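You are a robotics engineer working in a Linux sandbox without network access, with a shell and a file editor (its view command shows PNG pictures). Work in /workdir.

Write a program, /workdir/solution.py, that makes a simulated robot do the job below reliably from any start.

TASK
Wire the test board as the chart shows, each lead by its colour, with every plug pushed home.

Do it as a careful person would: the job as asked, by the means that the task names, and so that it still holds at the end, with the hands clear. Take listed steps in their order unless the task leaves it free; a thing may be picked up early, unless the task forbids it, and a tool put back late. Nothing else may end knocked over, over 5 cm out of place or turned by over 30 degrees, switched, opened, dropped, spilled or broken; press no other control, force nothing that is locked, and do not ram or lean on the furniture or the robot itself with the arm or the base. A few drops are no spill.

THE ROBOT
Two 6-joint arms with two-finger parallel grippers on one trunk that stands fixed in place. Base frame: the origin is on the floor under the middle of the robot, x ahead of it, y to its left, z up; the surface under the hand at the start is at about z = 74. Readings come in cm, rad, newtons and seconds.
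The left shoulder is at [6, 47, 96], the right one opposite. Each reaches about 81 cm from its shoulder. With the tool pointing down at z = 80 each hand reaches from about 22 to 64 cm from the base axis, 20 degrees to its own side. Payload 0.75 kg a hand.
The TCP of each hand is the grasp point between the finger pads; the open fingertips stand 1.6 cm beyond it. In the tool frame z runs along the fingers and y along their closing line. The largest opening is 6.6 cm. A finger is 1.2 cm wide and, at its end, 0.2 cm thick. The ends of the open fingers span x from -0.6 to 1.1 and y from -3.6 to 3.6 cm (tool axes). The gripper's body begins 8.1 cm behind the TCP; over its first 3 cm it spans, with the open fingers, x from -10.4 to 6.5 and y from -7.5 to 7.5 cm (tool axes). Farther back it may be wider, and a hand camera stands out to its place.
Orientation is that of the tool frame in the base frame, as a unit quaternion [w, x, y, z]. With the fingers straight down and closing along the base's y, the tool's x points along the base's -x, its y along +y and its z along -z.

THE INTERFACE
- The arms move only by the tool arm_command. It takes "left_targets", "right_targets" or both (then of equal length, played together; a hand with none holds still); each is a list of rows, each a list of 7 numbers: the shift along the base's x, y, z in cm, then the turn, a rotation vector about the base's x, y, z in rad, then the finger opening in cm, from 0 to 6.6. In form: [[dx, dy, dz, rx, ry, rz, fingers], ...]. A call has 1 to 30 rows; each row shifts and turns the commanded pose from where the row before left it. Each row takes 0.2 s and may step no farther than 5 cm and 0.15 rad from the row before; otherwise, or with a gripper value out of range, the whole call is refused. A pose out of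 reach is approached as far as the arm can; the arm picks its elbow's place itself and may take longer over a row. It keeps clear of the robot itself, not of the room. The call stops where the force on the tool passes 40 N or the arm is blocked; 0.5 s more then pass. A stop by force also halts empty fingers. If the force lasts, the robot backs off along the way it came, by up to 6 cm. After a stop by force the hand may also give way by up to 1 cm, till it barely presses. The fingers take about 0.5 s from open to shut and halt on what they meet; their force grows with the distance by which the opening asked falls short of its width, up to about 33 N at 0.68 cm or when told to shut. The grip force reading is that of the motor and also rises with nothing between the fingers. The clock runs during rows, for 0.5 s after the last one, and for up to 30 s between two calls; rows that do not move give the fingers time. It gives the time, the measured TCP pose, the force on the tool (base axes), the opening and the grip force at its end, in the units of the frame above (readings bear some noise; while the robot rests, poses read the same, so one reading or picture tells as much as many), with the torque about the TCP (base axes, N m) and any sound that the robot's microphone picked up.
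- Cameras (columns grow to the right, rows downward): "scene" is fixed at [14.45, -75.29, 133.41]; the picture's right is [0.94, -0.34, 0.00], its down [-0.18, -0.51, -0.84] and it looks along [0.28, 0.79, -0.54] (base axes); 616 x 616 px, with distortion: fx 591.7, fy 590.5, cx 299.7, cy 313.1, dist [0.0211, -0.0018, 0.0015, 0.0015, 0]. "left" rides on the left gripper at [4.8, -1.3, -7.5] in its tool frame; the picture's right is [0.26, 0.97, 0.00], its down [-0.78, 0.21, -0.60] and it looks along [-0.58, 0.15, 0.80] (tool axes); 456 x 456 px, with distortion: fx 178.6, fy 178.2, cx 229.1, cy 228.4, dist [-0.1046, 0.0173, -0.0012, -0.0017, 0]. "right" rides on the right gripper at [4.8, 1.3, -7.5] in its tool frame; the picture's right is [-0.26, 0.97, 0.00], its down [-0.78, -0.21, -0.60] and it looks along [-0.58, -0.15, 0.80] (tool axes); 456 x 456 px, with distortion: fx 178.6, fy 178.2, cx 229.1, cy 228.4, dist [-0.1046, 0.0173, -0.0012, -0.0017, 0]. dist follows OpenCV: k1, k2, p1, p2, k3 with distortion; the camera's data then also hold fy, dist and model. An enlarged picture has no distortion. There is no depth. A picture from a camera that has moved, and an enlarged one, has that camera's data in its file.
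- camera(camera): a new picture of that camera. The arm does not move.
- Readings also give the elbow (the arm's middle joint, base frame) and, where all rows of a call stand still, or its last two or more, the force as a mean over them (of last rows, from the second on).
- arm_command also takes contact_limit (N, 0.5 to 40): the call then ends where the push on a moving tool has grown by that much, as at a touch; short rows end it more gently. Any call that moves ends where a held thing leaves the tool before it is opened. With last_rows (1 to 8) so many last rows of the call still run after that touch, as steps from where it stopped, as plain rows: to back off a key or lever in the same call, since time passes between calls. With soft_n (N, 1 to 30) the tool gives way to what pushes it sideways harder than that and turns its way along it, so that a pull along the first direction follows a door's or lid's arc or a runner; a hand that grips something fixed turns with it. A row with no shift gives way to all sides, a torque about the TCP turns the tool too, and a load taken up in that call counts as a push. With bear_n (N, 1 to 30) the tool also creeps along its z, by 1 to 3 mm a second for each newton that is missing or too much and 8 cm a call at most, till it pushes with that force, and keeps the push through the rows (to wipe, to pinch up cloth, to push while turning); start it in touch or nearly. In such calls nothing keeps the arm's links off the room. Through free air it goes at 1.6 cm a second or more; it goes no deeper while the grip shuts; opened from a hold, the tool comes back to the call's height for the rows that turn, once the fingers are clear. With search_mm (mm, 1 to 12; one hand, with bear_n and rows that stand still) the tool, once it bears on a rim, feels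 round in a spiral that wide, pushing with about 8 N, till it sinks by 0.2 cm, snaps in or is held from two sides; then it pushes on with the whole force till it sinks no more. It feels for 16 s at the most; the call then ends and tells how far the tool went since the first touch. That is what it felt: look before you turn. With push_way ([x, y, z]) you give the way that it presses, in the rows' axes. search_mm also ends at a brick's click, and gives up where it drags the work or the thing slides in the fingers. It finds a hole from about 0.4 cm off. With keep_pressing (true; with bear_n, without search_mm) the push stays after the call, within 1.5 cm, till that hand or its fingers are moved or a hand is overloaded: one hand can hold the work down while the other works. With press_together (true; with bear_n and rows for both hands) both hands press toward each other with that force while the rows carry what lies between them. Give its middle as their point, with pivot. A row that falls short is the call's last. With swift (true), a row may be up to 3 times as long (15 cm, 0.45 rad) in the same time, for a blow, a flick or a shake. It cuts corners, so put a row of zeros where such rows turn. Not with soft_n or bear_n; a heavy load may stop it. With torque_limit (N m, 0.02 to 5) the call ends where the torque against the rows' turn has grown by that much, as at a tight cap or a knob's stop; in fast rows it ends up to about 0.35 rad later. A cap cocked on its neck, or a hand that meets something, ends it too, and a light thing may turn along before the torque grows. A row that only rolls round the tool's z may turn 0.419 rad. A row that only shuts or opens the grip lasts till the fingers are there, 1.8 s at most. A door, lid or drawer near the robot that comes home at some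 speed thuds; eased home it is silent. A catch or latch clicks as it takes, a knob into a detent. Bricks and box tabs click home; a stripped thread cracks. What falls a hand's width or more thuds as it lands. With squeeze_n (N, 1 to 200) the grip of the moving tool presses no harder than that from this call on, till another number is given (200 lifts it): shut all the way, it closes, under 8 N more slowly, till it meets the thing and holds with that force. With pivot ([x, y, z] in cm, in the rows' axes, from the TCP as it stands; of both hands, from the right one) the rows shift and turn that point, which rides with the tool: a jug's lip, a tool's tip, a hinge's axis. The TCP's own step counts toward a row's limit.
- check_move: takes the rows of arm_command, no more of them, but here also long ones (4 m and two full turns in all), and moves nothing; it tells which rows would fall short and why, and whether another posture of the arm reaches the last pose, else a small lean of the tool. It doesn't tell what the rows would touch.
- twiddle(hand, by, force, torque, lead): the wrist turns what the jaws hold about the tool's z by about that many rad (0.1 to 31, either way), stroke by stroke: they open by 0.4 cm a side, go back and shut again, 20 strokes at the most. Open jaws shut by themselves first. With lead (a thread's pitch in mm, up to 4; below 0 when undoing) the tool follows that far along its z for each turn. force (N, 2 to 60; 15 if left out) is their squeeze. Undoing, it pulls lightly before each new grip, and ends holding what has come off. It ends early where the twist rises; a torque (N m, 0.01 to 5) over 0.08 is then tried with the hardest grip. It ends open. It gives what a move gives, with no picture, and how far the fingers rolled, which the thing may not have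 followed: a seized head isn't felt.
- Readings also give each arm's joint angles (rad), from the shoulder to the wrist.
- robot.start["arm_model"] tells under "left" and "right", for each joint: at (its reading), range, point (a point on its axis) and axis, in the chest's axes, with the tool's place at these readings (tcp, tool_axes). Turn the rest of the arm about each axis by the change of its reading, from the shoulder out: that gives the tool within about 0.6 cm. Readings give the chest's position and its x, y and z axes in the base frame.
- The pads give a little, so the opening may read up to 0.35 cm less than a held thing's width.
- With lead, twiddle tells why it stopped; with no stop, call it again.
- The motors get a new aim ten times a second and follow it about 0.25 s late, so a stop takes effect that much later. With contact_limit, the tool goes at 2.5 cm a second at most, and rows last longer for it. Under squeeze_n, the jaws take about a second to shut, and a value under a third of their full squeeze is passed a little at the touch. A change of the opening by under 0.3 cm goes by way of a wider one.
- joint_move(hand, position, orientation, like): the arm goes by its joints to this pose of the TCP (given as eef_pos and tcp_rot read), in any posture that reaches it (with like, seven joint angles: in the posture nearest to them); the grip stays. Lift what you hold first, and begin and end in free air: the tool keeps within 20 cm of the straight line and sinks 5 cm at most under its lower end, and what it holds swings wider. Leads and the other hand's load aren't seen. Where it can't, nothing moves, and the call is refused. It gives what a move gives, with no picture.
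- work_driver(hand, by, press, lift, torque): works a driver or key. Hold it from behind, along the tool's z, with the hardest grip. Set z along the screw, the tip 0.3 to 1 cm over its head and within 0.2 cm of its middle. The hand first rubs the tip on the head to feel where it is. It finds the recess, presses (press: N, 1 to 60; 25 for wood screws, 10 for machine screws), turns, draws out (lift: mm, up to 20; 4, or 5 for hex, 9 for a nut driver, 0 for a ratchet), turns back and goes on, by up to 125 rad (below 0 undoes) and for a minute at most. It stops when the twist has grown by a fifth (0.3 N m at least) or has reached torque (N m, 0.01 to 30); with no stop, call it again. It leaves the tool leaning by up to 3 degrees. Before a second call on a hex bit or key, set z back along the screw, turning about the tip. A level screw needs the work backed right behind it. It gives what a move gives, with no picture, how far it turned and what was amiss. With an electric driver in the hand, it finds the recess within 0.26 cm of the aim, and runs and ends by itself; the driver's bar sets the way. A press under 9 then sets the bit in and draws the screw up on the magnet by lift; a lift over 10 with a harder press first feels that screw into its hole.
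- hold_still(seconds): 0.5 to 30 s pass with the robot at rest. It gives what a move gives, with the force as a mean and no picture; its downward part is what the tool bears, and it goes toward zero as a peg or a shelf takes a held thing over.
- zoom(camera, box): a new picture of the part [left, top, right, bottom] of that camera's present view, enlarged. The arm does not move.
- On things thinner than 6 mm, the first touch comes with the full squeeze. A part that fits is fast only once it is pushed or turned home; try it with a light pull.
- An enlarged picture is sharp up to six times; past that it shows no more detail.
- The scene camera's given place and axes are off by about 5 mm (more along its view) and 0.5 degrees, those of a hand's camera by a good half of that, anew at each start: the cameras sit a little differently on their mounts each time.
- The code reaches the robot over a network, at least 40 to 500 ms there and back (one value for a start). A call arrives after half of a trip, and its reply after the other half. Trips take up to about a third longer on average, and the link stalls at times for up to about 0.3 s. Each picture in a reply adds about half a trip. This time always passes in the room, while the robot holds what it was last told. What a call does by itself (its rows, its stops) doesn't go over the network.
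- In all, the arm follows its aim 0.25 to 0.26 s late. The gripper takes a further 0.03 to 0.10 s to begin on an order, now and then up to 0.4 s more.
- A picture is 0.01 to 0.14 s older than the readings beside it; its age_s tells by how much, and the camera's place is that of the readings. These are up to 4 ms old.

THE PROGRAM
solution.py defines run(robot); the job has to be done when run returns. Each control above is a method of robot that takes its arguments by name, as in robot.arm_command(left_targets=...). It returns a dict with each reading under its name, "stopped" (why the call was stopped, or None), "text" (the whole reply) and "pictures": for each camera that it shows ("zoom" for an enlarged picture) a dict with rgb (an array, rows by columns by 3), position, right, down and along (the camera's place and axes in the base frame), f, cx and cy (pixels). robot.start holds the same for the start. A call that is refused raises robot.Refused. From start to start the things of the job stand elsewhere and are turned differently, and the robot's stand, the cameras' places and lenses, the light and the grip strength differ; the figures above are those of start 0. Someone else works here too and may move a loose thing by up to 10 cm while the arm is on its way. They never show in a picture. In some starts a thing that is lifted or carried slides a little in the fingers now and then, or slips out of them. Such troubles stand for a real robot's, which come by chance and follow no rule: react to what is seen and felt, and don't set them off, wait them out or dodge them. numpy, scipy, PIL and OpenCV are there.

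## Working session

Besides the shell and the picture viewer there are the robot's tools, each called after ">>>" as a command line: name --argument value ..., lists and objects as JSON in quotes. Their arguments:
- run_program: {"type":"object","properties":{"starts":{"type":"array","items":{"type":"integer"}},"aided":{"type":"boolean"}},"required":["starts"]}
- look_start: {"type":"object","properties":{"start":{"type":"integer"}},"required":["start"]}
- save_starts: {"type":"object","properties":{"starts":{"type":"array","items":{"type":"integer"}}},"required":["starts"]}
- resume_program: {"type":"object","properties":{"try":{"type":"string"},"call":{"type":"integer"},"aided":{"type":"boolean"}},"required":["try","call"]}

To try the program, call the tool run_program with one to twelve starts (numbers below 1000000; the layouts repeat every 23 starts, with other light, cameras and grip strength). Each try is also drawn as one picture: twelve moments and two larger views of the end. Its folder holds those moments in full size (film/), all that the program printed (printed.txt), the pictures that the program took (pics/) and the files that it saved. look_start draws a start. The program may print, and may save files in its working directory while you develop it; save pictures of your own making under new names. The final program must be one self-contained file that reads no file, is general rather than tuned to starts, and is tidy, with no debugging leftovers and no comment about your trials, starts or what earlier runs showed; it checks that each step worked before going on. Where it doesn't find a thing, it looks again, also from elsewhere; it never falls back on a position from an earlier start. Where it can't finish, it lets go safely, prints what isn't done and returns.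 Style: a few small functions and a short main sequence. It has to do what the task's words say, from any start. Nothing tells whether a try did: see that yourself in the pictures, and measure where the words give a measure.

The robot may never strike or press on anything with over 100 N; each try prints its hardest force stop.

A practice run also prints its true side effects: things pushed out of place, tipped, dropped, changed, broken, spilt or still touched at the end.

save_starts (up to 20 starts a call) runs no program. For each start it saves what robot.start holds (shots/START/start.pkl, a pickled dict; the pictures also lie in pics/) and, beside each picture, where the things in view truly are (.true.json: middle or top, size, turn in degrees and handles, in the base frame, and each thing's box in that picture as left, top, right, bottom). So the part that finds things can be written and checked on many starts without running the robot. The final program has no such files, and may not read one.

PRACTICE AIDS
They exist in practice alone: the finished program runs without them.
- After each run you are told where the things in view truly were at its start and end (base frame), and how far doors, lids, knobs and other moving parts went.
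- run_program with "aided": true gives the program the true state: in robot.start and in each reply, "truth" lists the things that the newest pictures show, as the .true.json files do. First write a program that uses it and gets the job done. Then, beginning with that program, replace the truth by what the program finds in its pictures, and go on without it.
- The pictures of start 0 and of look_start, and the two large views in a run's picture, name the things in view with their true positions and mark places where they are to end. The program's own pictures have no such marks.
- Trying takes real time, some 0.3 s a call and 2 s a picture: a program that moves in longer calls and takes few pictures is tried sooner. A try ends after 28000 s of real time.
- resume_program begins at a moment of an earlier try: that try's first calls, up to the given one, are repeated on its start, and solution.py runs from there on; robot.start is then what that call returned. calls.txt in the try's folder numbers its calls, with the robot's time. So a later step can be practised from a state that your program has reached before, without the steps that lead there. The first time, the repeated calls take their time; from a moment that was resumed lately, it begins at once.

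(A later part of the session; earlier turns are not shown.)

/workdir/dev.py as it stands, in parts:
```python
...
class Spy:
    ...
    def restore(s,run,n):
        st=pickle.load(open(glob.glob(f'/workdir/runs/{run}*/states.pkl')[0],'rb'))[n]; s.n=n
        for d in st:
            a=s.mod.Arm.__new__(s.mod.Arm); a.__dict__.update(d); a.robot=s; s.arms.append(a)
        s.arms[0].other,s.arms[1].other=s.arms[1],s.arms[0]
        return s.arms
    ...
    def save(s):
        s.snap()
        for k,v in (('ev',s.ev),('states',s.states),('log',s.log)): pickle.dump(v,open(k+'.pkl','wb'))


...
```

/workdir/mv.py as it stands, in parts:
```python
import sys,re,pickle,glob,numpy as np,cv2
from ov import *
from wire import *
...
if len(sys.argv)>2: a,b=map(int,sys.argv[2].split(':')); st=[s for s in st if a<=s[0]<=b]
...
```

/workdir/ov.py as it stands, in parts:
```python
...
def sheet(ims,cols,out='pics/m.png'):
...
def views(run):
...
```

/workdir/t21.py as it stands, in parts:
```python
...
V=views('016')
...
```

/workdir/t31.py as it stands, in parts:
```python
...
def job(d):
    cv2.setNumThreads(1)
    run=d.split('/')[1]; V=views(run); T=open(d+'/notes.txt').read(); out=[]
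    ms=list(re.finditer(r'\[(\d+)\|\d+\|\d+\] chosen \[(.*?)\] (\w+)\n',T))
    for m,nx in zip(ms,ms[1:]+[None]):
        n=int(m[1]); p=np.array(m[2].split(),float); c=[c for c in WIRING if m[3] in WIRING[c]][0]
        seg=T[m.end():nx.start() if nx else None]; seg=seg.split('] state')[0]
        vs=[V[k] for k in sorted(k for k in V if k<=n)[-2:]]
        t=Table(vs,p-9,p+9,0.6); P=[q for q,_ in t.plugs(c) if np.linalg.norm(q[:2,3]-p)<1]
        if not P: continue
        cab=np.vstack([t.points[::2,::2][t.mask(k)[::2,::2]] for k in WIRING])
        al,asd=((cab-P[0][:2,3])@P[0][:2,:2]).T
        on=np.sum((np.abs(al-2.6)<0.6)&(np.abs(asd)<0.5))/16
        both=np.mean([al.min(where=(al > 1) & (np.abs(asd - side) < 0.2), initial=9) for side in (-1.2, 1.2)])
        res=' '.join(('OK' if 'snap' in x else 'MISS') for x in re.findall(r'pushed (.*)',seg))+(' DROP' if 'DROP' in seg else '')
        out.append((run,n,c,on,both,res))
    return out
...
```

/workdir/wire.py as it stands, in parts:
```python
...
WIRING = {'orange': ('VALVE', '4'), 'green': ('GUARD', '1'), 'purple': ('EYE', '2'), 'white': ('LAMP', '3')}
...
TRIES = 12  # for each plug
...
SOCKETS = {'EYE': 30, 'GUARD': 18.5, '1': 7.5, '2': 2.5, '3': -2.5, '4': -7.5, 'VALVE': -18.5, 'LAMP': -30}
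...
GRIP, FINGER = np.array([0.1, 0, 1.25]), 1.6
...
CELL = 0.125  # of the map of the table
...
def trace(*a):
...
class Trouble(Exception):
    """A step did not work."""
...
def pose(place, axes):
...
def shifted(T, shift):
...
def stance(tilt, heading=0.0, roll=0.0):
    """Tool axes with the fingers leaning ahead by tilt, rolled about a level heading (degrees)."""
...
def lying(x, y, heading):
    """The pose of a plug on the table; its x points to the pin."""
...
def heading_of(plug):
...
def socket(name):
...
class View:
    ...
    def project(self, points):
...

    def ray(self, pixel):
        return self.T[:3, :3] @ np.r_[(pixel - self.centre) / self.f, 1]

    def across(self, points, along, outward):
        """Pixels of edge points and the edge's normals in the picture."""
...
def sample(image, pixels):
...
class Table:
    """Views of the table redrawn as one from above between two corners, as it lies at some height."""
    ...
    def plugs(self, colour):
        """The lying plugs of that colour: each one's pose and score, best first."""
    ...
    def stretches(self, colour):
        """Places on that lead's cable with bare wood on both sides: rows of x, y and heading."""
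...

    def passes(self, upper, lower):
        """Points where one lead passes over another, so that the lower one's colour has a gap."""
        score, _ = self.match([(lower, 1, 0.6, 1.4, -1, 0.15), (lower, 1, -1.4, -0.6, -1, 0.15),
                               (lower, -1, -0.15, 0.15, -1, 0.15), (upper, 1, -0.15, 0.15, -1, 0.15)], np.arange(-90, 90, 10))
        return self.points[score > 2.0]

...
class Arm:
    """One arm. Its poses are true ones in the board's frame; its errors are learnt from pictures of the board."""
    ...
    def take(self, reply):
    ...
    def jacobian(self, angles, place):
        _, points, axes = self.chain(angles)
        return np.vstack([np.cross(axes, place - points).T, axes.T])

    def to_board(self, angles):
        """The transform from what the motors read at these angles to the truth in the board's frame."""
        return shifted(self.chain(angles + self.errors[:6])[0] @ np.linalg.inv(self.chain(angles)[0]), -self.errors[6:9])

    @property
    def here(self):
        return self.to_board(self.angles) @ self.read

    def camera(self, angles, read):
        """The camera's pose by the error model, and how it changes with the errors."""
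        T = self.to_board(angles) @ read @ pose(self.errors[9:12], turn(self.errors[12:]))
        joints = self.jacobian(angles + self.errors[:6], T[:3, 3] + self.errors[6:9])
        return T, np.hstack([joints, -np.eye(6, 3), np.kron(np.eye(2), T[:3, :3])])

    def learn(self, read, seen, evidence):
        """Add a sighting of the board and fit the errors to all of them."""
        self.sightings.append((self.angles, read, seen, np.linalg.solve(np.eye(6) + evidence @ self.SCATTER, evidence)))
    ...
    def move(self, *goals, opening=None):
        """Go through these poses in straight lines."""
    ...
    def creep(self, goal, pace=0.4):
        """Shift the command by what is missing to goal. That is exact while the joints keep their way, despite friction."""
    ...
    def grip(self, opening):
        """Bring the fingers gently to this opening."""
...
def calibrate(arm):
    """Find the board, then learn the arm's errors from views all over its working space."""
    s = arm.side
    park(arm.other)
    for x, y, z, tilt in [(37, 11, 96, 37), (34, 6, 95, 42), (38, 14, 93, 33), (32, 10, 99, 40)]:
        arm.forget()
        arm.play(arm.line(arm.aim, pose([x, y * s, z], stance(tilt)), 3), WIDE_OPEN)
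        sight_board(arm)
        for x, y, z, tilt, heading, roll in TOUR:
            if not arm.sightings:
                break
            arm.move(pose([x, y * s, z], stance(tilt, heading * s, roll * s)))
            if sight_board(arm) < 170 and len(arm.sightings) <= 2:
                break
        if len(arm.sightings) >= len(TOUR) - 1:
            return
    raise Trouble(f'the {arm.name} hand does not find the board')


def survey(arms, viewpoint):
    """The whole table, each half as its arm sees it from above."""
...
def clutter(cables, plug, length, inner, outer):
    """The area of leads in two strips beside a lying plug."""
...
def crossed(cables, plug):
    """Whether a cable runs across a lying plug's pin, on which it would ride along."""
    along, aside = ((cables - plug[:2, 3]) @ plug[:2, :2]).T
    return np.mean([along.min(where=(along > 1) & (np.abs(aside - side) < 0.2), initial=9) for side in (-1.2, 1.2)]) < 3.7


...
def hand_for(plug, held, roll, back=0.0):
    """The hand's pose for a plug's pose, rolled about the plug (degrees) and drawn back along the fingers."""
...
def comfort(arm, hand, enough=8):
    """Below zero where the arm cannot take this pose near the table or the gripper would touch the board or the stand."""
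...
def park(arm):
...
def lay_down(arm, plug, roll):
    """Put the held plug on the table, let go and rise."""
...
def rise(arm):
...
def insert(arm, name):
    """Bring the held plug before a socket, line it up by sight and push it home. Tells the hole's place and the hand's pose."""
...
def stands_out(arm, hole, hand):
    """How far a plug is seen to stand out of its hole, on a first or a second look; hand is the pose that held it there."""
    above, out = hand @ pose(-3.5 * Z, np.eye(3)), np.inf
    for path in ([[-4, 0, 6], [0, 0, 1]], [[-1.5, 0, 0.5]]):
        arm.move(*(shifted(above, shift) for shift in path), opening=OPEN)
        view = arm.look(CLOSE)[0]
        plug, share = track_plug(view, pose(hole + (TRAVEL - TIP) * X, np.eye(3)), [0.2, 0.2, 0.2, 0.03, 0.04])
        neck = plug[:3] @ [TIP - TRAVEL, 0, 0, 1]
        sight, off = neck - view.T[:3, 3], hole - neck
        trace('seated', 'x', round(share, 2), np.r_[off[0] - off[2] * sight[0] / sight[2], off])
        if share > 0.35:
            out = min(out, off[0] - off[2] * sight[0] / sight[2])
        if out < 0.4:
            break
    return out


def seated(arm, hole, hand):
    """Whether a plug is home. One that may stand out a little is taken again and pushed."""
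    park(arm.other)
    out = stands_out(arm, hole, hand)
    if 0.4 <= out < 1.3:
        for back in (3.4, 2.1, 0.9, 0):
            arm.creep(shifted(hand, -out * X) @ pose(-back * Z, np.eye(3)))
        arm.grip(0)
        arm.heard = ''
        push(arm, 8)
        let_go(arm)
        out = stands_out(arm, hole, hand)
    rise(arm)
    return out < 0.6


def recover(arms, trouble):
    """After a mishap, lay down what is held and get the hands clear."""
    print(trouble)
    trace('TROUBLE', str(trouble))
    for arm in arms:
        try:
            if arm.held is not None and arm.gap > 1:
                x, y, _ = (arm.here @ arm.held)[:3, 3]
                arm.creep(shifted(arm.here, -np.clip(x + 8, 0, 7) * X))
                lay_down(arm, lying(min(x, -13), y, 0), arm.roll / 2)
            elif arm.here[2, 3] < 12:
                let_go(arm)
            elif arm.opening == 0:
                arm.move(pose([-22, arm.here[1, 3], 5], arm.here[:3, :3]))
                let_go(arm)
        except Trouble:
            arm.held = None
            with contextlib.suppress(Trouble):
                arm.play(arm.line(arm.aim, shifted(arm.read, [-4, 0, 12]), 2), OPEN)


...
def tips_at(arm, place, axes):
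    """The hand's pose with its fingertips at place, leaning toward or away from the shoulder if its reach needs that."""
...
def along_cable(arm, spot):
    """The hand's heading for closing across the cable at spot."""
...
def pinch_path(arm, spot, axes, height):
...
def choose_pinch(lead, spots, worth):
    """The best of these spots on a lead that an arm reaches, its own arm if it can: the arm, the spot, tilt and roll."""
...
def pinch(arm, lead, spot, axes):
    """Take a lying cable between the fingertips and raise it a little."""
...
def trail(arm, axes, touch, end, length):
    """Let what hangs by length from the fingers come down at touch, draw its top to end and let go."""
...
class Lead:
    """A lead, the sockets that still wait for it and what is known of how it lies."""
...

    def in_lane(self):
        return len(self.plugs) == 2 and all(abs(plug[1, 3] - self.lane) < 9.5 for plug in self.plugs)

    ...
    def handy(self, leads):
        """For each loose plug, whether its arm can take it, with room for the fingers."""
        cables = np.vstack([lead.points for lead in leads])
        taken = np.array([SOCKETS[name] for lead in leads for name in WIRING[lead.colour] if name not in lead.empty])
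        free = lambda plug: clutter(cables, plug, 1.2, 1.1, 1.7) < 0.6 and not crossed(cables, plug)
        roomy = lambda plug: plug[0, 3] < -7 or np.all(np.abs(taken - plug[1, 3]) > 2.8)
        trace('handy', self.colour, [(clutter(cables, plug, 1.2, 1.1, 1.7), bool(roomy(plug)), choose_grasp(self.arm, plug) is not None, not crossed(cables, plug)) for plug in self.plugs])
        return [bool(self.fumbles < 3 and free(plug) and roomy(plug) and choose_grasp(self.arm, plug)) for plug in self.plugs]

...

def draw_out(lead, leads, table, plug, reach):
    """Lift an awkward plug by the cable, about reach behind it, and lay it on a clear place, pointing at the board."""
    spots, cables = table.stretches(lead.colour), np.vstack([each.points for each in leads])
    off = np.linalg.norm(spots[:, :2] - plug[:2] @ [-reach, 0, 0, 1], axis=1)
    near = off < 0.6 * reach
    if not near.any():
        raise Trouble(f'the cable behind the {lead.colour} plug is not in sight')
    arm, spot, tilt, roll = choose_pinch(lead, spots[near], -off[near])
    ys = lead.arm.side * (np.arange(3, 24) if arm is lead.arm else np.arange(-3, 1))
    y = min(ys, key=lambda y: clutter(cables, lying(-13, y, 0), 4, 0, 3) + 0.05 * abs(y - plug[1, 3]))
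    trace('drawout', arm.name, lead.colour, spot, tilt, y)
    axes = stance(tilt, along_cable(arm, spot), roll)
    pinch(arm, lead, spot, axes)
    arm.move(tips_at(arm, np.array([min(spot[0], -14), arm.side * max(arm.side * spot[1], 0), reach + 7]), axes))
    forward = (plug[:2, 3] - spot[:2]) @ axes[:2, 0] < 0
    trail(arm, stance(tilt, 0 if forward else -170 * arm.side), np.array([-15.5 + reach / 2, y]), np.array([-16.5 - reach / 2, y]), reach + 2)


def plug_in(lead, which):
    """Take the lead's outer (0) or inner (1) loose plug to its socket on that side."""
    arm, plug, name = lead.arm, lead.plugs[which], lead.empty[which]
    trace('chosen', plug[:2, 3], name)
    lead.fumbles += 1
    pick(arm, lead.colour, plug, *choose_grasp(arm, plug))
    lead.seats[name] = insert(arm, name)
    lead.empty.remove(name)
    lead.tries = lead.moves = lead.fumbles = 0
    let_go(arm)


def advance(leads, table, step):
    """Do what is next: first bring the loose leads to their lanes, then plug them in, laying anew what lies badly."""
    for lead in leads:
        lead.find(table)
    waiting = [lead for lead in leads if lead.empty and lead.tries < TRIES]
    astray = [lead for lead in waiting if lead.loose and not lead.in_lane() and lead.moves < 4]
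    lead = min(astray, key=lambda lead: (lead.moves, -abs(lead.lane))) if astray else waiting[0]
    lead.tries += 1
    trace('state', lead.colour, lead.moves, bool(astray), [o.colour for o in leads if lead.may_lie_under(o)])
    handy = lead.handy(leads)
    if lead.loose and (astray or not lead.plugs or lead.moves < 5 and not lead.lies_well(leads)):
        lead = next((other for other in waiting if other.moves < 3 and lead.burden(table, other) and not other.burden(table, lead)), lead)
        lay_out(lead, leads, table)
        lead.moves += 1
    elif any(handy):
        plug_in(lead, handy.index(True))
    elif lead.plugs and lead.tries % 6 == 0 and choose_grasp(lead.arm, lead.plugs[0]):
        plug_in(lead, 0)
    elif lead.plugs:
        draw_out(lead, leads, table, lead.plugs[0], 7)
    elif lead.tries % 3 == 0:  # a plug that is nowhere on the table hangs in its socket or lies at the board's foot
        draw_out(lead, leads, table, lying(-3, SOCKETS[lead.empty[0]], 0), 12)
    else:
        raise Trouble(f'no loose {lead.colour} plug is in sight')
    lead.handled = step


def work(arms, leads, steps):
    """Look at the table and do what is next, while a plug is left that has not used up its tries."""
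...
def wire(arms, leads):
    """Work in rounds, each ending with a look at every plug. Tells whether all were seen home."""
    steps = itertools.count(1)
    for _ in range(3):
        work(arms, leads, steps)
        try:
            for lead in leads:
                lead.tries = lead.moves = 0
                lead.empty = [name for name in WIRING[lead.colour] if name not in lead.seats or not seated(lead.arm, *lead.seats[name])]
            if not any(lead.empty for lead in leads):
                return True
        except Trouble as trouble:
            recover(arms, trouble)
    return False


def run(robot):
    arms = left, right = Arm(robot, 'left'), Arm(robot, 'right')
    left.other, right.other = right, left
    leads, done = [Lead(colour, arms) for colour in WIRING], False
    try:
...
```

View /workdir/pics/m.png

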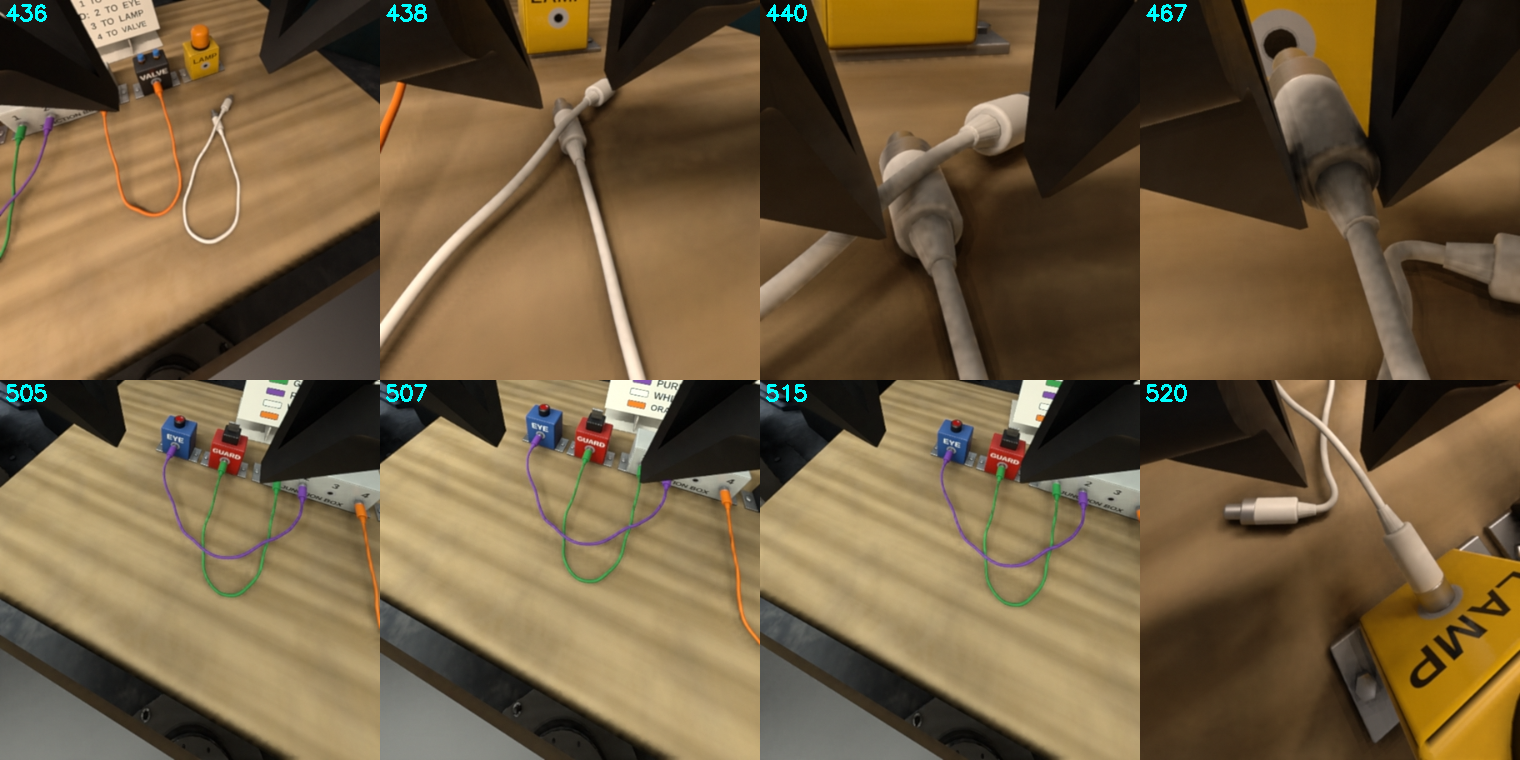

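```bash
cd /workdir && python - <<'E'
s=open('wire.py').read()
def rep(a,b):
    global s
    assert s.count(a)==1,(s.count(a),a)
    s=s.replace(a,b)
rep('''    def ray(self, pixel):
        return self.T[:3, :3] @ np.r_[(pixel - self.centre) / self.f, 1]

''','')
rep('''    def passes(self, upper, lower):''','''    def follow(self, colour, plug):
        """The course of the cable behind a lying plug: rows of x, y, heading and the length from the plug's middle."""
        tint, turns = cv2.GaussianBlur(self.maps[colour], (0, 0), 1.5), np.radians(np.arange(-40, 41, 4))
        place, heading, course = plug[:2] @ [-2, 0, 0, 1], heading_of(plug) + np.pi, []
        for length in np.arange(2.5, 17, 0.5):
            ways = np.c_[np.cos(heading + turns), np.sin(heading + turns)]
            rays = place + np.arange(0.3, 1.6, 0.2)[:, None, None] * ways
            score = np.nan_to_num(sample(tint, (rays - self.points[0, 0])[..., ::-1] / CELL)).mean(0)
            best = np.argmax(score - 0.25 * np.abs(turns))
            place, heading = place + 0.5 * ways[best], heading + turns[best]
            course.append([*place, heading, length])
        return np.array(course)

    def passes(self, upper, lower):''')
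a=s.index("def draw_out("); b=s.index("def plug_in(")
s=s[:a]+'''def draw_out(lead, leads, table, plug, reach, doubt):
    """Lift an awkward plug by the cable, about reach behind it, and lay it on a clear place, pointing at the board."""
    spots, course = table.stretches(lead.colour), table.follow(lead.colour, plug)
    off, nearest = cKDTree(course[:, :2]).query(spots[:, :2])
    usable = (off < doubt) & (course[nearest, 3] > 0.6 * reach)
    if not usable.any():
        raise Trouble(f'the cable behind the {lead.colour} plug is not in sight')
    arm, spot, tilt, roll = choose_pinch(lead, spots[usable], -(off + np.abs(course[nearest, 3] - reach))[usable])
    _, _, heading, reach = course[cKDTree(course[:, :2]).query(spot[:2])[1]]
    cables, ys = np.vstack([each.points for each in leads]), lead.arm.side * (np.arange(3, 24) if arm is lead.arm else np.arange(-3, 1))
    taut = lambda y: sum(max(abs(y - SOCKETS[name]) - (44 - 1.9 * reach), 0) for name in lead.taken)
    y = min(ys, key=lambda y: clutter(cables, lying(-13, y, 0), 4, 0, 3) + 0.05 * abs(y - plug[1, 3]) + 2 * taut(y))
    trace('drawout', arm.name, lead.colour, spot, tilt, y, reach)
    axes = stance(tilt, along_cable(arm, spot), roll)
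    pinch(arm, lead, spot, axes)
    arm.move(tips_at(arm, np.array([min(spot[0], -14), arm.side * max(arm.side * spot[1], 0), reach + 7]), axes))
    axes = stance(tilt, 0 if axes[:2, 0] @ [np.cos(heading), np.sin(heading)] > 0 else -170 * arm.side)
    trail(arm, axes, np.array([-15.5 + reach / 2, y]), np.array([-16.5 - reach / 2, y]), reach + 2)


'''+s[b:]
rep("draw_out(lead, leads, table, lead.plugs[0], 7)","draw_out(lead, leads, table, lead.plugs[0], 7, 0.8)")
rep("lying(-3, SOCKETS[lead.empty[0]], 0), 12)","lying(-3, SOCKETS[lead.empty[0]], 0), 12, 7)")
rep('''    def in_lane(self):''','''    @property
    def taken(self):
        return [name for name in WIRING[self.colour] if name not in self.empty]

    def in_lane(self):''')
rep("for name in WIRING[lead.colour] if name not in lead.empty])","for name in lead.taken])")
rep("across a lying plug's pin, on which it would ride along.","across a lying plug, on which it would ride along.")
rep("where=(along > 1) &","where=(along > -1.8) &")
rep("initial=9) for side in (-1.2, 1.2)]) < 3.7","initial=20) for side in (-1.2, 1.2)]) < 3.7")
open('wire.py','w').write(s)
t=open('t31.py').read()
t=t.replace("(al > 1)","(al > -1.8)").replace("initial=9","initial=20")
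open('t31.py','w').write(t)
E
cat > solution.py <<'E'
import sys; sys.path.insert(0,'/workdir')
import wire as W, dev
def run(robot):
    robot=dev.Spy(robot,W); arms=l,r=W.Arm(robot,'left'),W.Arm(robot,'right'); l.other,r.other=r,l
    try:
        for a in arms: W.calibrate(a)
    finally: robot.save()
E
python t31.py | tail -30
```

```text
221
028_start24 470 purple 0.00 0.83 OK
028_start27 480 white 1.06 1.04 
028_start29 559 white 0.12 -1.37 
028_start29 570 white 0.12 -1.09 
028_start29 588 white 0.25 -1.08 
028_start37 404 green 1.12 4.11 OK
028_start41 240 green 0.00 4.05  DROP
031_start52 229 green 0.38 2.82 MISS MISS MISS
031_start62 246 green 0.19 3.27 MISS MISS MISS
031_start62 353 green 0.12 3.17 OK
```

>>> run_program --starts '[119]' --aided true

```text
start 119: the program ran to its end; ended at 37 s after 34 calls; force stops 0; side effects: none; picture: runs/033_start119/film.png
truly, at the start (base frame, cm): green lead middle [35.0, 3.8, 74.4]; green plug middle [48.8, 5.3, 74.7], turned -104.0 degrees; green plug middle [45.4, -3.4, 74.7], turned -100.0 degrees; purple lead middle [32.1, 25.6, 74.3]; purple plug middle [45.1, 23.5, 74.7], turned -118.0 degrees; purple plug middle [41.0, 15.9, 74.7], turned -118.0 degrees; white lead middle [31.8, -26.3, 74.3]; white plug middle [43.5, -20.2, 74.7], turned -81.0 degrees; white plug middle [44.8, -28.7, 74.7], turned -81.0 degrees; orange lead middle [29.5, 5.3, 74.3]; orange plug middle [42.1, 9.6, 74.7], turned -91.0 degrees; orange plug middle [41.7, 2.2, 74.7], turned -84.0 degrees
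truly, at the end (base frame, cm): green lead middle [35.0, 3.8, 74.4]; green plug middle [48.8, 5.3, 74.7], turned -104.0 degrees; green plug middle [45.4, -3.4, 74.7], turned -100.0 degrees; purple lead middle [32.1, 25.6, 74.3]; purple plug middle [45.1, 23.5, 74.7], turned -118.0 degrees; purple plug middle [41.0, 15.9, 74.7], turned -118.0 degrees; white lead middle [31.8, -26.3, 74.3]; white plug middle [43.5, -20.2, 74.7], turned -81.0 degrees; white plug middle [44.8, -28.7, 74.7], turned -81.0 degrees; orange lead middle [29.5, 5.3, 74.3]; orange plug middle [42.1, 9.6, 74.7], turned -91.0 degrees; orange plug middle [41.7, 2.2, 74.7], turned -84.0 degrees; wiring chart middle [77.1, -5.0, 90.3], turned -87.0 degrees
```

```bash
cd /workdir && cat > t34.py <<'E'
from ov import *
from wire import *
import re
from multiprocessing import Pool
def job(d):
    cv2.setNumThreads(1)
    run=d.split('/')[1]; T=open(d+'/notes.txt').read(); out=[]
    ms=list(re.finditer(r'\[(\d+)\|\d+\|\d+\] drawout (\w+) (\w+) \[(.*?)\]',T))
    if ms: V=views(run)
    for m in ms[:2]:
        n=int(m[1]); p=np.array(m[4].split(),float)[:2]; c=m[3]
        vs=[V[k] for k in sorted(k for k in V if k<=n)[-2:]]; lo=np.array([-31,p[1]-15])
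        t=Table(vs,lo,lo+30,0.6); P=[q for q,_ in t.plugs(c)][:1]
        w=min(vs,key=lambda v:abs(v.T[1,3]-p[1])); im=cv2.remap(w.rgb,w.project(np.dstack([t.points,0*t.points[...,0]+.6])).astype(np.float32),None,cv2.INTER_LINEAR)
        for q in P:
            for r in t.follow(c,q)[::2]: cv2.circle(im,tuple(((r[:2]-lo)/CELL)[::-1].round().astype(int).tolist()),1,(255,0,0),-1)
        if P: out.append(np.ascontiguousarray(im[:240,:240][::-1,::-1]))
    return out
if __name__=='__main__':
    R=[r for o in Pool(2).map(job,sorted(glob.glob('runs/031*')+glob.glob('runs/028*')+glob.glob('runs/025*'))) for r in o]
    print(len(R)); sheet(R[:30],6)
E
python t34.py
cat > solution.py <<'E'
import sys; sys.path.insert(0,'/workdir')
import wire as W, dev
def run(robot):
    robot=dev.Spy(robot,W); arms=tuple(robot.restore('033_start119',34))
    try:
        for a in arms: a.take(robot.start); a.aim=a.read; a.parked=False
        leads=[W.Lead(c,arms) for c in W.WIRING]
        for l in leads: l.empty=['3'] if l.colour=='white' else []
        W.work(arms,leads,iter(range(1,99)))
        W.survey(arms,0)
    finally: robot.save()
E
sed -n '530,536p' runs/032_start119/calls.txt
```

```text
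14
530 879.7 s arm_command
531 886.3 s arm_command
532 886.3 s zoom
533 887.7 s arm_command
534 889.7 s arm_command
535 889.7 s zoom
536 898.5 s arm_command
```

View /workdir/pics/m.png

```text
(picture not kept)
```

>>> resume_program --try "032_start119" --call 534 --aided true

```text
start 119: the program ran to its end; ended at 1101 s after 115 calls; force stops 0; side effects: none; picture: runs/034_start119/film.png
truly, at the start (base frame, cm): green lead middle [35.0, 3.8, 74.4]; green plug middle [48.8, 5.3, 74.7], turned -104.0 degrees; green plug middle [45.4, -3.4, 74.7], turned -100.0 degrees; purple lead middle [32.1, 25.6, 74.3]; purple plug middle [45.1, 23.5, 74.7], turned -118.0 degrees; purple plug middle [41.0, 15.9, 74.7], turned -118.0 degrees; white lead middle [31.8, -26.3, 74.3]; white plug middle [43.5, -20.2, 74.7], turned -81.0 degrees; white plug middle [44.8, -28.7, 74.7], turned -81.0 degrees; orange lead middle [29.5, 5.3, 74.3]; orange plug middle [42.1, 9.6, 74.7], turned -91.0 degrees; orange plug middle [41.7, 2.2, 74.7], turned -84.0 degrees
truly, at the end (base frame, cm): green lead middle [39.8, 10.1, 76.2]; green plug middle [51.9, 15.5, 78.5], turned -90.0 degrees; green plug middle [51.9, 4.5, 78.5], turned -90.0 degrees; purple lead middle [41.4, 13.4, 76.9]; purple plug middle [51.9, 27.0, 78.5], turned -90.0 degrees; purple plug middle [51.8, -0.4, 78.6], turned -94.0 degrees; white lead middle [45.3, -16.6, 79.6]; white plug middle [51.9, -5.5, 78.5], turned -99.0 degrees; white plug middle [36.3, -17.9, 74.8], turned 45.0 degrees; orange lead middle [39.7, -15.5, 76.2]; orange plug middle [51.8, -10.5, 78.5], turned -91.0 degrees; orange plug middle [51.9, -21.5, 78.5], turned -90.0 degrees
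the white cable is not seen where it lay
the fingers did not close on the white cable alone
the fingers did not close on the white plug alone
```

```bash
cd /workdir && grep -E "survey  white|drawout|TROUBLE|pinched|hanging|chosen|pushed|gripped" runs/034_start119/notes.txt | cut -c1-200; python mv.py 034_start119 | tail -2
```

```text
[40|895|9] survey  white [[-6.2, -34.7, -120, 1.49]] T [(-7.3, -35.2, 0.7, 235, 90), (-2.5, -30.0, 4.3, 3, 93)]
[41|895|12] drawout right white [ -9.5  -32.25   0.26] 16 -22 8.0
[43|903|18] TROUBLE the white cable is not seen where it lay
[51|914|32] survey  white [[-6.3, -34.8, -125, 1.46]] T [(-7.3, -35.2, 0.7, 235, 90), (-2.5, -30.0, 4.3, 3, 93)]
[53|919|37] drawout right white [ -7.75 -31.    -0.65] -16 -22 6.0
[62|940|77] pinched right [ -7.75 -30.25  -0.52] 0 0.61 [-3.5 -1.9  8.3]
[62|940|77] TROUBLE the fingers did not close on the white cable alone
[70|954|97] survey  white [[-14.0, -26.2, 145, 1.53]] T [(-7.7, -35.3, 0.7, 231, 90), (-3.7, -26.5, 0.7, 35, 88)]
[70|954|97] chosen [-14.01 -26.22] 3
[80|981|141] gripped 0.35 [-0.21 -0.3   0.05 -0.15  0.53 -0.35]
[80|981|141] TROUBLE the fingers did not close on the white plug alone
[88|996|164] survey  white [[-3.9, -27.1, 35, 1.52]] T [(-7.7, -35.4, 0.6, 231, 90), (-3.7, -26.5, 0.7, 35, 88)]
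[90|1000|168] drawout right white [-10.25 -29.75  -0.39] 0 -22 8.0
[100|1017|190] pinched right [ -9.5  -29.62  -0.52] 0 0.33 [-0.1 -1.   9.3]
[104|1024|209] hanging 0.33 T [(-8.9, -25.4, 11.7, -33, 33), (-10.3, -20.4, 9.3, 152, 18)]
[113|1042|238] survey  white [[-17.2, -26.7, -120, 1.57]] T [(-18.1, -27.3, 0.6, 237, 90), (-17.1, -16.9, 0.7, 65, 89)]
[113|1042|238] chosen [-17.2  -26.73] 3
[123|1060|258] gripped 1.39 [-0.06 -0.19 -0.1   0.04 -0.04 -0.24]
[141|1087|326] pushed snap [0.76 0.06 0.01] T [(-2.0, -2.5, 4.3, -20, 92), (-17.6, -14.9, 0.7, 135, 89)]
```

View /workdir/pics/m.png

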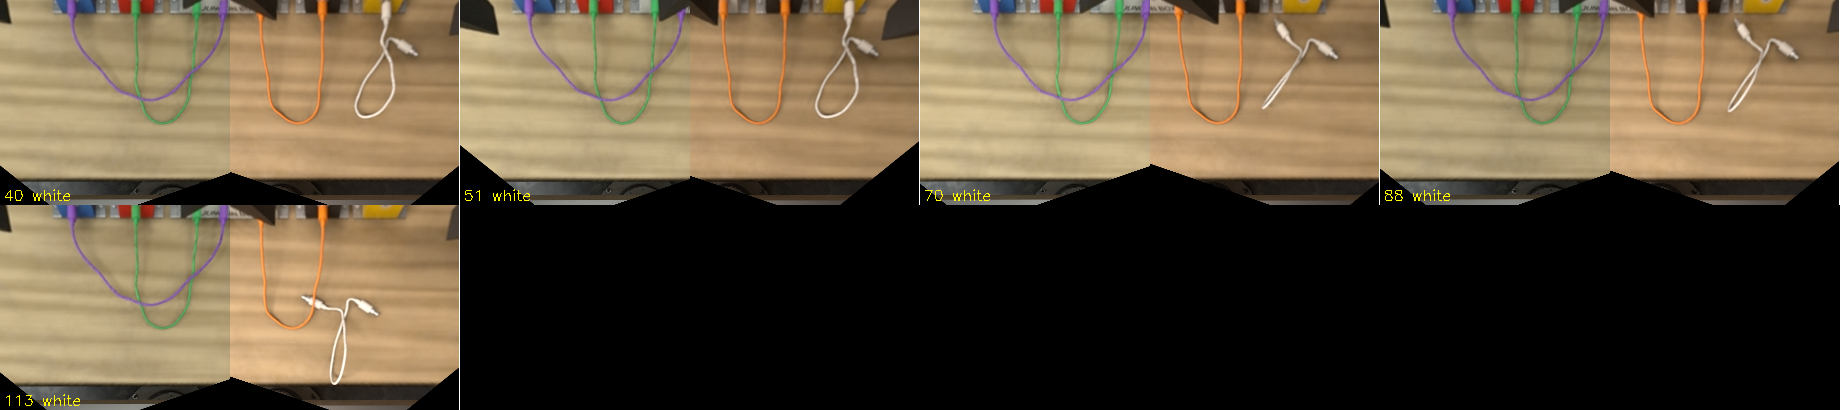

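```bash
cd /workdir && python - <<'E'
s=open('wire.py').read()
def rep(a,b):
    global s
    assert s.count(a)==1,(s.count(a),a)
    s=s.replace(a,b)
rep('''    arm, spot, tilt, roll = choose_pinch(lead, spots[usable], -(off + np.abs(course[nearest, 3] - reach))[usable])
''','''    hanging = sum(np.hypot(spots[:, 0] + 4, spots[:, 1] - SOCKETS[name]) < 8 for each in leads for name in each.taken)
    arm, spot, tilt, roll = choose_pinch(lead, spots[usable], -(off + np.abs(course[nearest, 3] - reach) + 10 * hanging)[usable])
''')
open('wire.py','w').write(s)
E
sed -n '499,503p' runs/032_start119/calls.txt
```

```text
499 813.1 s arm_command
500 814.5 s arm_command
501 817.5 s arm_command
502 817.5 s zoom
503 819.0 s arm_command
```

>>> resume_program --try "032_start119" --call 501 --aided true

```text
start 119: the program ran to its end; ended at 943 s after 66 calls; force stops 0; side effects: none; picture: runs/035_start119/film.png
truly, at the start (base frame, cm): green lead middle [35.0, 3.8, 74.4]; green plug middle [48.8, 5.3, 74.7], turned -104.0 degrees; green plug middle [45.4, -3.4, 74.7], turned -100.0 degrees; purple lead middle [32.1, 25.6, 74.3]; purple plug middle [45.1, 23.5, 74.7], turned -118.0 degrees; purple plug middle [41.0, 15.9, 74.7], turned -118.0 degrees; white lead middle [31.8, -26.3, 74.3]; white plug middle [43.5, -20.2, 74.7], turned -81.0 degrees; white plug middle [44.8, -28.7, 74.7], turned -81.0 degrees; orange lead middle [29.5, 5.3, 74.3]; orange plug middle [42.1, 9.6, 74.7], turned -91.0 degrees; orange plug middle [41.7, 2.2, 74.7], turned -84.0 degrees
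truly, at the end (base frame, cm): green lead middle [39.8, 10.1, 76.2]; green plug middle [51.9, 15.5, 78.5], turned -90.0 degrees; green plug middle [51.9, 4.5, 78.5], turned -90.0 degrees; purple lead middle [41.4, 13.4, 76.9]; purple plug middle [51.9, 27.0, 78.5], turned -90.0 degrees; purple plug middle [51.8, -0.4, 78.6], turned -94.0 degrees; white lead middle [39.8, -32.4, 75.7]; white plug middle [46.3, -38.1, 74.8], turned 152.0 degrees; white plug middle [51.9, -33.0, 78.5], turned -89.0 degrees; orange lead middle [39.7, -16.2, 76.4]; orange plug middle [51.8, -10.5, 78.5], turned -91.0 degrees; orange plug middle [51.9, -21.5, 78.5], turned -90.0 degrees
the white lead lies out of reach
the white lead lies out of reach
the white lead lies out of reach
the white lead lies out of reach
the white lead lies out of reach
the white lead lies out of reach
the white lead lies out of reach
the white lead lies out of reach
the white lead lies out of reach
the white lead lies out of reach
the white lead lies out of reach
the white lead lies out of reach
```

```bash
cd /workdir && grep -E "survey  white|drawout|TROUBLE|pinched|hanging|chosen|pushed|gripped" runs/035_start119/notes.txt | cut -c1-200; python mv.py 035_start119 | tail -2
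```

```text
[40|824|11] survey  white [[-6.5, -34.6, -115, 1.5]] T [(-7.6, -35.1, 0.7, 242, 90), (-2.0, -30.0, 4.4, 1, 90)]
[40|824|16] TROUBLE the white lead lies out of reach
[45|836|31] survey  white [[-6.6, -34.8, -115, 1.49]] T [(-7.6, -35.1, 0.7, 242, 90), (-2.0, -30.0, 4.4, 1, 90)]
[45|836|36] TROUBLE the white lead lies out of reach
[50|846|48] survey  white [[-6.5, -34.5, -115, 1.51]] T [(-7.6, -35.1, 0.7, 242, 90), (-2.0, -30.0, 4.4, 1, 90)]
[50|846|52] TROUBLE the white lead lies out of reach
[55|857|64] survey  white [[-6.6, -34.6, -115, 1.5]] T [(-7.6, -35.1, 0.7, 242, 90), (-2.0, -30.0, 4.4, 1, 90)]
[55|857|68] TROUBLE the white lead lies out of reach
[60|866|80] survey  white [[-6.6, -34.8, -115, 1.48]] T [(-7.6, -35.1, 0.7, 242, 90), (-2.0, -30.0, 4.4, 1, 90)]
[60|866|85] TROUBLE the white lead lies out of reach
[65|878|100] survey  white [[-6.6, -34.6, -115, 1.51]] T [(-7.6, -35.1, 0.7, 242, 90), (-2.0, -30.0, 4.4, 1, 90)]
[65|878|104] TROUBLE the white lead lies out of reach
[70|887|114] survey  white [[-6.6, -34.7, -115, 1.5]] T [(-7.6, -35.1, 0.7, 242, 90), (-2.0, -30.0, 4.4, 1, 90)]
[70|887|119] TROUBLE the white lead lies out of reach
[75|898|132] survey  white [[-6.6, -34.7, -115, 1.48]] T [(-7.6, -35.1, 0.7, 242, 90), (-2.0, -30.0, 4.4, 1, 90)]
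[75|898|135] TROUBLE the white lead lies out of reach
[80|906|145] survey  white [[-6.5, -34.5, -115, 1.51]] T [(-7.6, -35.1, 0.7, 242, 90), (-2.0, -30.0, 4.4, 1, 90)]
[80|906|149] TROUBLE the white lead lies out of reach
[85|916|160] survey  white [[-6.6, -34.6, -115, 1.5]] T [(-7.6, -35.1, 0.7, 242, 90), (-2.0, -30.0, 4.4, 1, 90)]
[85|916|163] TROUBLE the white lead lies out of reach
[90|924|175] survey  white [[-6.6, -34.8, -115, 1.49]] T [(-7.6, -35.1, 0.7, 242, 90), (-2.0, -30.0, 4.4, 1, 90)]
[90|924|178] TROUBLE the white lead lies out of reach
[95|933|188] survey  white [[-6.5, -34.5, -115, 1.5]] T [(-7.6, -35.1, 0.7, 242, 90), (-2.0, -30.0, 4.4, 1, 90)]
[95|933|191] TROUBLE the white lead lies out of reach
```

```bash
cd /workdir && cat > t35.py <<'E'
from ov import *
from wire import *
np.set_printoptions(precision=1,suppress=True,linewidth=180)
V=views('035_start119'); vs=[V[k] for k in sorted(k for k in V if k<=40)[-2:]]
arm=[v.arm for v in vs if v.arm.name=='right'][0]
t=Table(vs,(-33,-48),(-1,48),0.6); P=t.plugs('white')[0][0]
c=t.follow('white',P); sp=t.stretches('white'); off,ne=cKDTree(c[:,:2]).query(sp[:,:2])
print(np.c_[c[::3,:2],np.degrees(c[::3,2]),c[::3,3]].T)
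for i in np.nonzero(off<.8)[0][::12]:
    h=along_cable(arm,sp[i])
    f=lambda h:max(min(comfort(arm,x) for x in pinch_path(arm,sp[i],stance(tl,h,r),-.8)[1:]) for tl in (0,8,-8,16,-16) for r in (0,7,-7))
    print(sp[i,:2],c[ne[i],3],round(h),round(f(h),1),round(f(h-180),1))
E
python t35.py
```

```text
[[ -5.5  -4.4  -2.9  -1.4   0.    1.5   2.9   4.4   5.8   7.3]
 [-32.3 -31.4 -31.3 -31.6 -32.  -32.4 -32.8 -33.2 -33.5 -33.9]
 [ 69.   17.    1.  -15.  -15.  -15.  -15.  -15.  -15.  -15. ]
 [  2.5   4.    5.5   7.    8.5  10.   11.5  13.   14.5  16. ]]
[ -5.9 -31.4] 3.0 -7 -99 8
[ -5.5 -31.4] 3.0 -7 -99 -1.5
[ -4.4 -31.5] 4.0 8 -99 -99
[ -3.9 -31.5] 4.5 0 -99 -99
[ -3.4 -31.5] 5.0 0 -99 -99
[ -2.9 -31.5] 5.5 -7 -99 -99
[ -2.4 -31.5] 6.0 0 -99 -99
```

```bash
cd /workdir && python - <<'E'
s=open('wire.py').read()
def rep(a,b):
    global s
    assert s.count(a)==1,(s.count(a),a)
    s=s.replace(a,b)
rep("best = np.argmax(score - 0.25 * np.abs(turns))","best = np.argmax(score - 0.25 * np.abs(turns) - 0.15 * ways[:, 0])")
rep('''def seated(arm, hole, hand):''','''def take_again(arm, hand):
    """From just above a plug in its socket, close the fingers on it."""
    for back in (3.4, 2.1, 0.9, 0):
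        arm.creep(hand @ pose(-back * Z, np.eye(3)))
    arm.grip(0)
    if not 1.15 < arm.gap < 1.6:
        raise Trouble('the fingers did not close on the plug in the socket')


def seated(arm, hole, hand):''')
rep('''        for back in (3.4, 2.1, 0.9, 0):
            arm.creep(shifted(hand, -out * X) @ pose(-back * Z, np.eye(3)))
        arm.grip(0)
''','''        take_again(arm, shifted(hand, -out * X))
''')
rep('''    """Whether a plug is home. One that may stand out a little is taken again and pushed."""
    park(arm.other)
''','''    """Whether a plug is home. One that may stand out a little is taken again and pushed."""
''')
rep('''    above, out = hand @ pose(-3.5 * Z, np.eye(3)), np.inf
''','''    park(arm.other)
    above, out = hand @ pose(-3.5 * Z, np.eye(3)), np.inf
''')
rep('''def recover(arms, trouble):''','''def put_aside(arm):
    """Draw the held plug back from the board and lay it on the table."""
    x, y, _ = (arm.here @ arm.held)[:3, 3]
    arm.creep(shifted(arm.here, -np.clip(x + 8, 0, 7) * X))
    lay_down(arm, lying(min(x, -13), y, 0), arm.roll / 2)


def recover(arms, trouble):''')
rep('''                x, y, _ = (arm.here @ arm.held)[:3, 3]
                arm.creep(shifted(arm.here, -np.clip(x + 8, 0, 7) * X))
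                lay_down(arm, lying(min(x, -13), y, 0), arm.roll / 2)
''','''                put_aside(arm)
''')
rep('''def advance(leads''','''def unplug(lead):
    """Take a lead's one seated plug out again, so that the lead can be laid out anew."""
    arm, (hole, hand) = lead.arm, lead.seats[lead.taken[0]]
    if stands_out(arm, hole, hand) < 1.3:
        take_again(arm, hand)
        arm.held, arm.roll = pose(GRIP, hand[:3, :3].T), 0
        put_aside(arm)
    rise(arm)
    lead.empty, lead.seats = list(WIRING[lead.colour]), {}


def advance(leads''')
a=s.index("    steps = itertools.count(1)\n    for _ in range(3):"); b=s.index("def run(robot)")
s=s[:a]+'''    steps = itertools.count(1)
    for _ in range(4):
        try:
            for lead in leads:
                stuck, lead.tries, lead.moves = lead.tries >= TRIES, 0, 0
                if stuck and len(lead.taken) == 1:
                    unplug(lead)
            work(arms, leads, steps)
            for lead in leads:
                lead.empty = [name for name in WIRING[lead.colour] if name not in lead.seats or not seated(lead.arm, *lead.seats[name])]
            if not any(lead.empty for lead in leads):
                return True
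        except Trouble as trouble:
            recover(arms, trouble)
    return False


'''+s[b:]
open('wire.py','w').write(s)
E
python t35.py; python t34.py
```

```text
[[ -5.5  -4.5  -3.   -1.5  -0.4   0.7   1.8   2.9   4.    5.1]
 [-32.3 -31.4 -31.3 -31.5 -32.5 -33.6 -34.6 -35.6 -36.6 -37.6]
 [ 73.   13.    1.  -23.  -43.  -43.  -43.  -43.  -43.  -43. ]
 [  2.5   4.    5.5   7.    8.5  10.   11.5  13.   14.5  16. ]]
[ -5.9 -31.4] 3.0 -7 -99 8
[ -5.6 -31.2] 3.0 0 -99 -17.1
[ -4.5 -31.2] 4.0 8 -99 -99
[ -4.  -31.2] 4.5 0 -99 -99
[ -3.5 -31.2] 5.0 0 -99 -99
[ -3.  -31.2] 5.5 0 -99 -99
[ -2.5 -31.2] 6.0 0 -99 -99
14
```

View /workdir/pics/m.png

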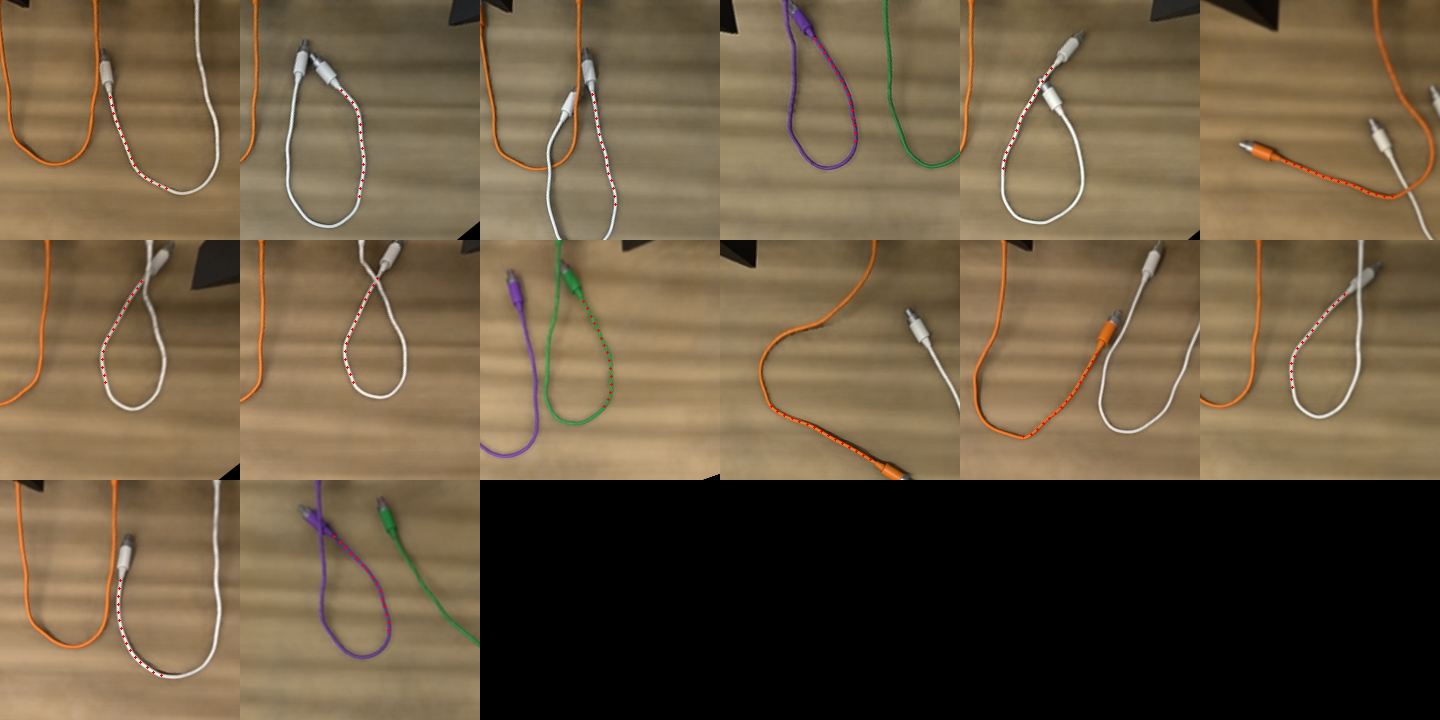

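```bash
cd /workdir && sed -i 's/ - 0.15 \* ways\[:, 0\])/)/' wire.py && grep -n "best = np.argmax" wire.py && cat > solution.py <<'E'
import sys; sys.path.insert(0,'/workdir')
import wire as W, dev, numpy as np
def run(robot):
    robot=dev.Spy(robot,W); arms=tuple(robot.restore('033_start119',34))
    try:
        for a in arms: a.take(robot.start); a.aim=a.read; a.parked=False
        leads=[W.Lead(c,arms) for c in W.WIRING]
        for l in leads:
            l.empty=['3'] if l.colour=='white' else []; l.tries=12*len(l.empty)
            for n in l.taken:
                h=W.socket(n); l.seats[n]=h,W.hand_for(W.pose(h-1.6*W.X,np.eye(3)),W.pose(W.GRIP,W.stance(30).T),-10 if n in('LAMP','2') else 0)
        print(W.wire(arms,leads))
        for a in arms: W.park(a)
    finally: robot.save()
E
```

```text
334:            best = np.argmax(score - 0.25 * np.abs(turns))
```

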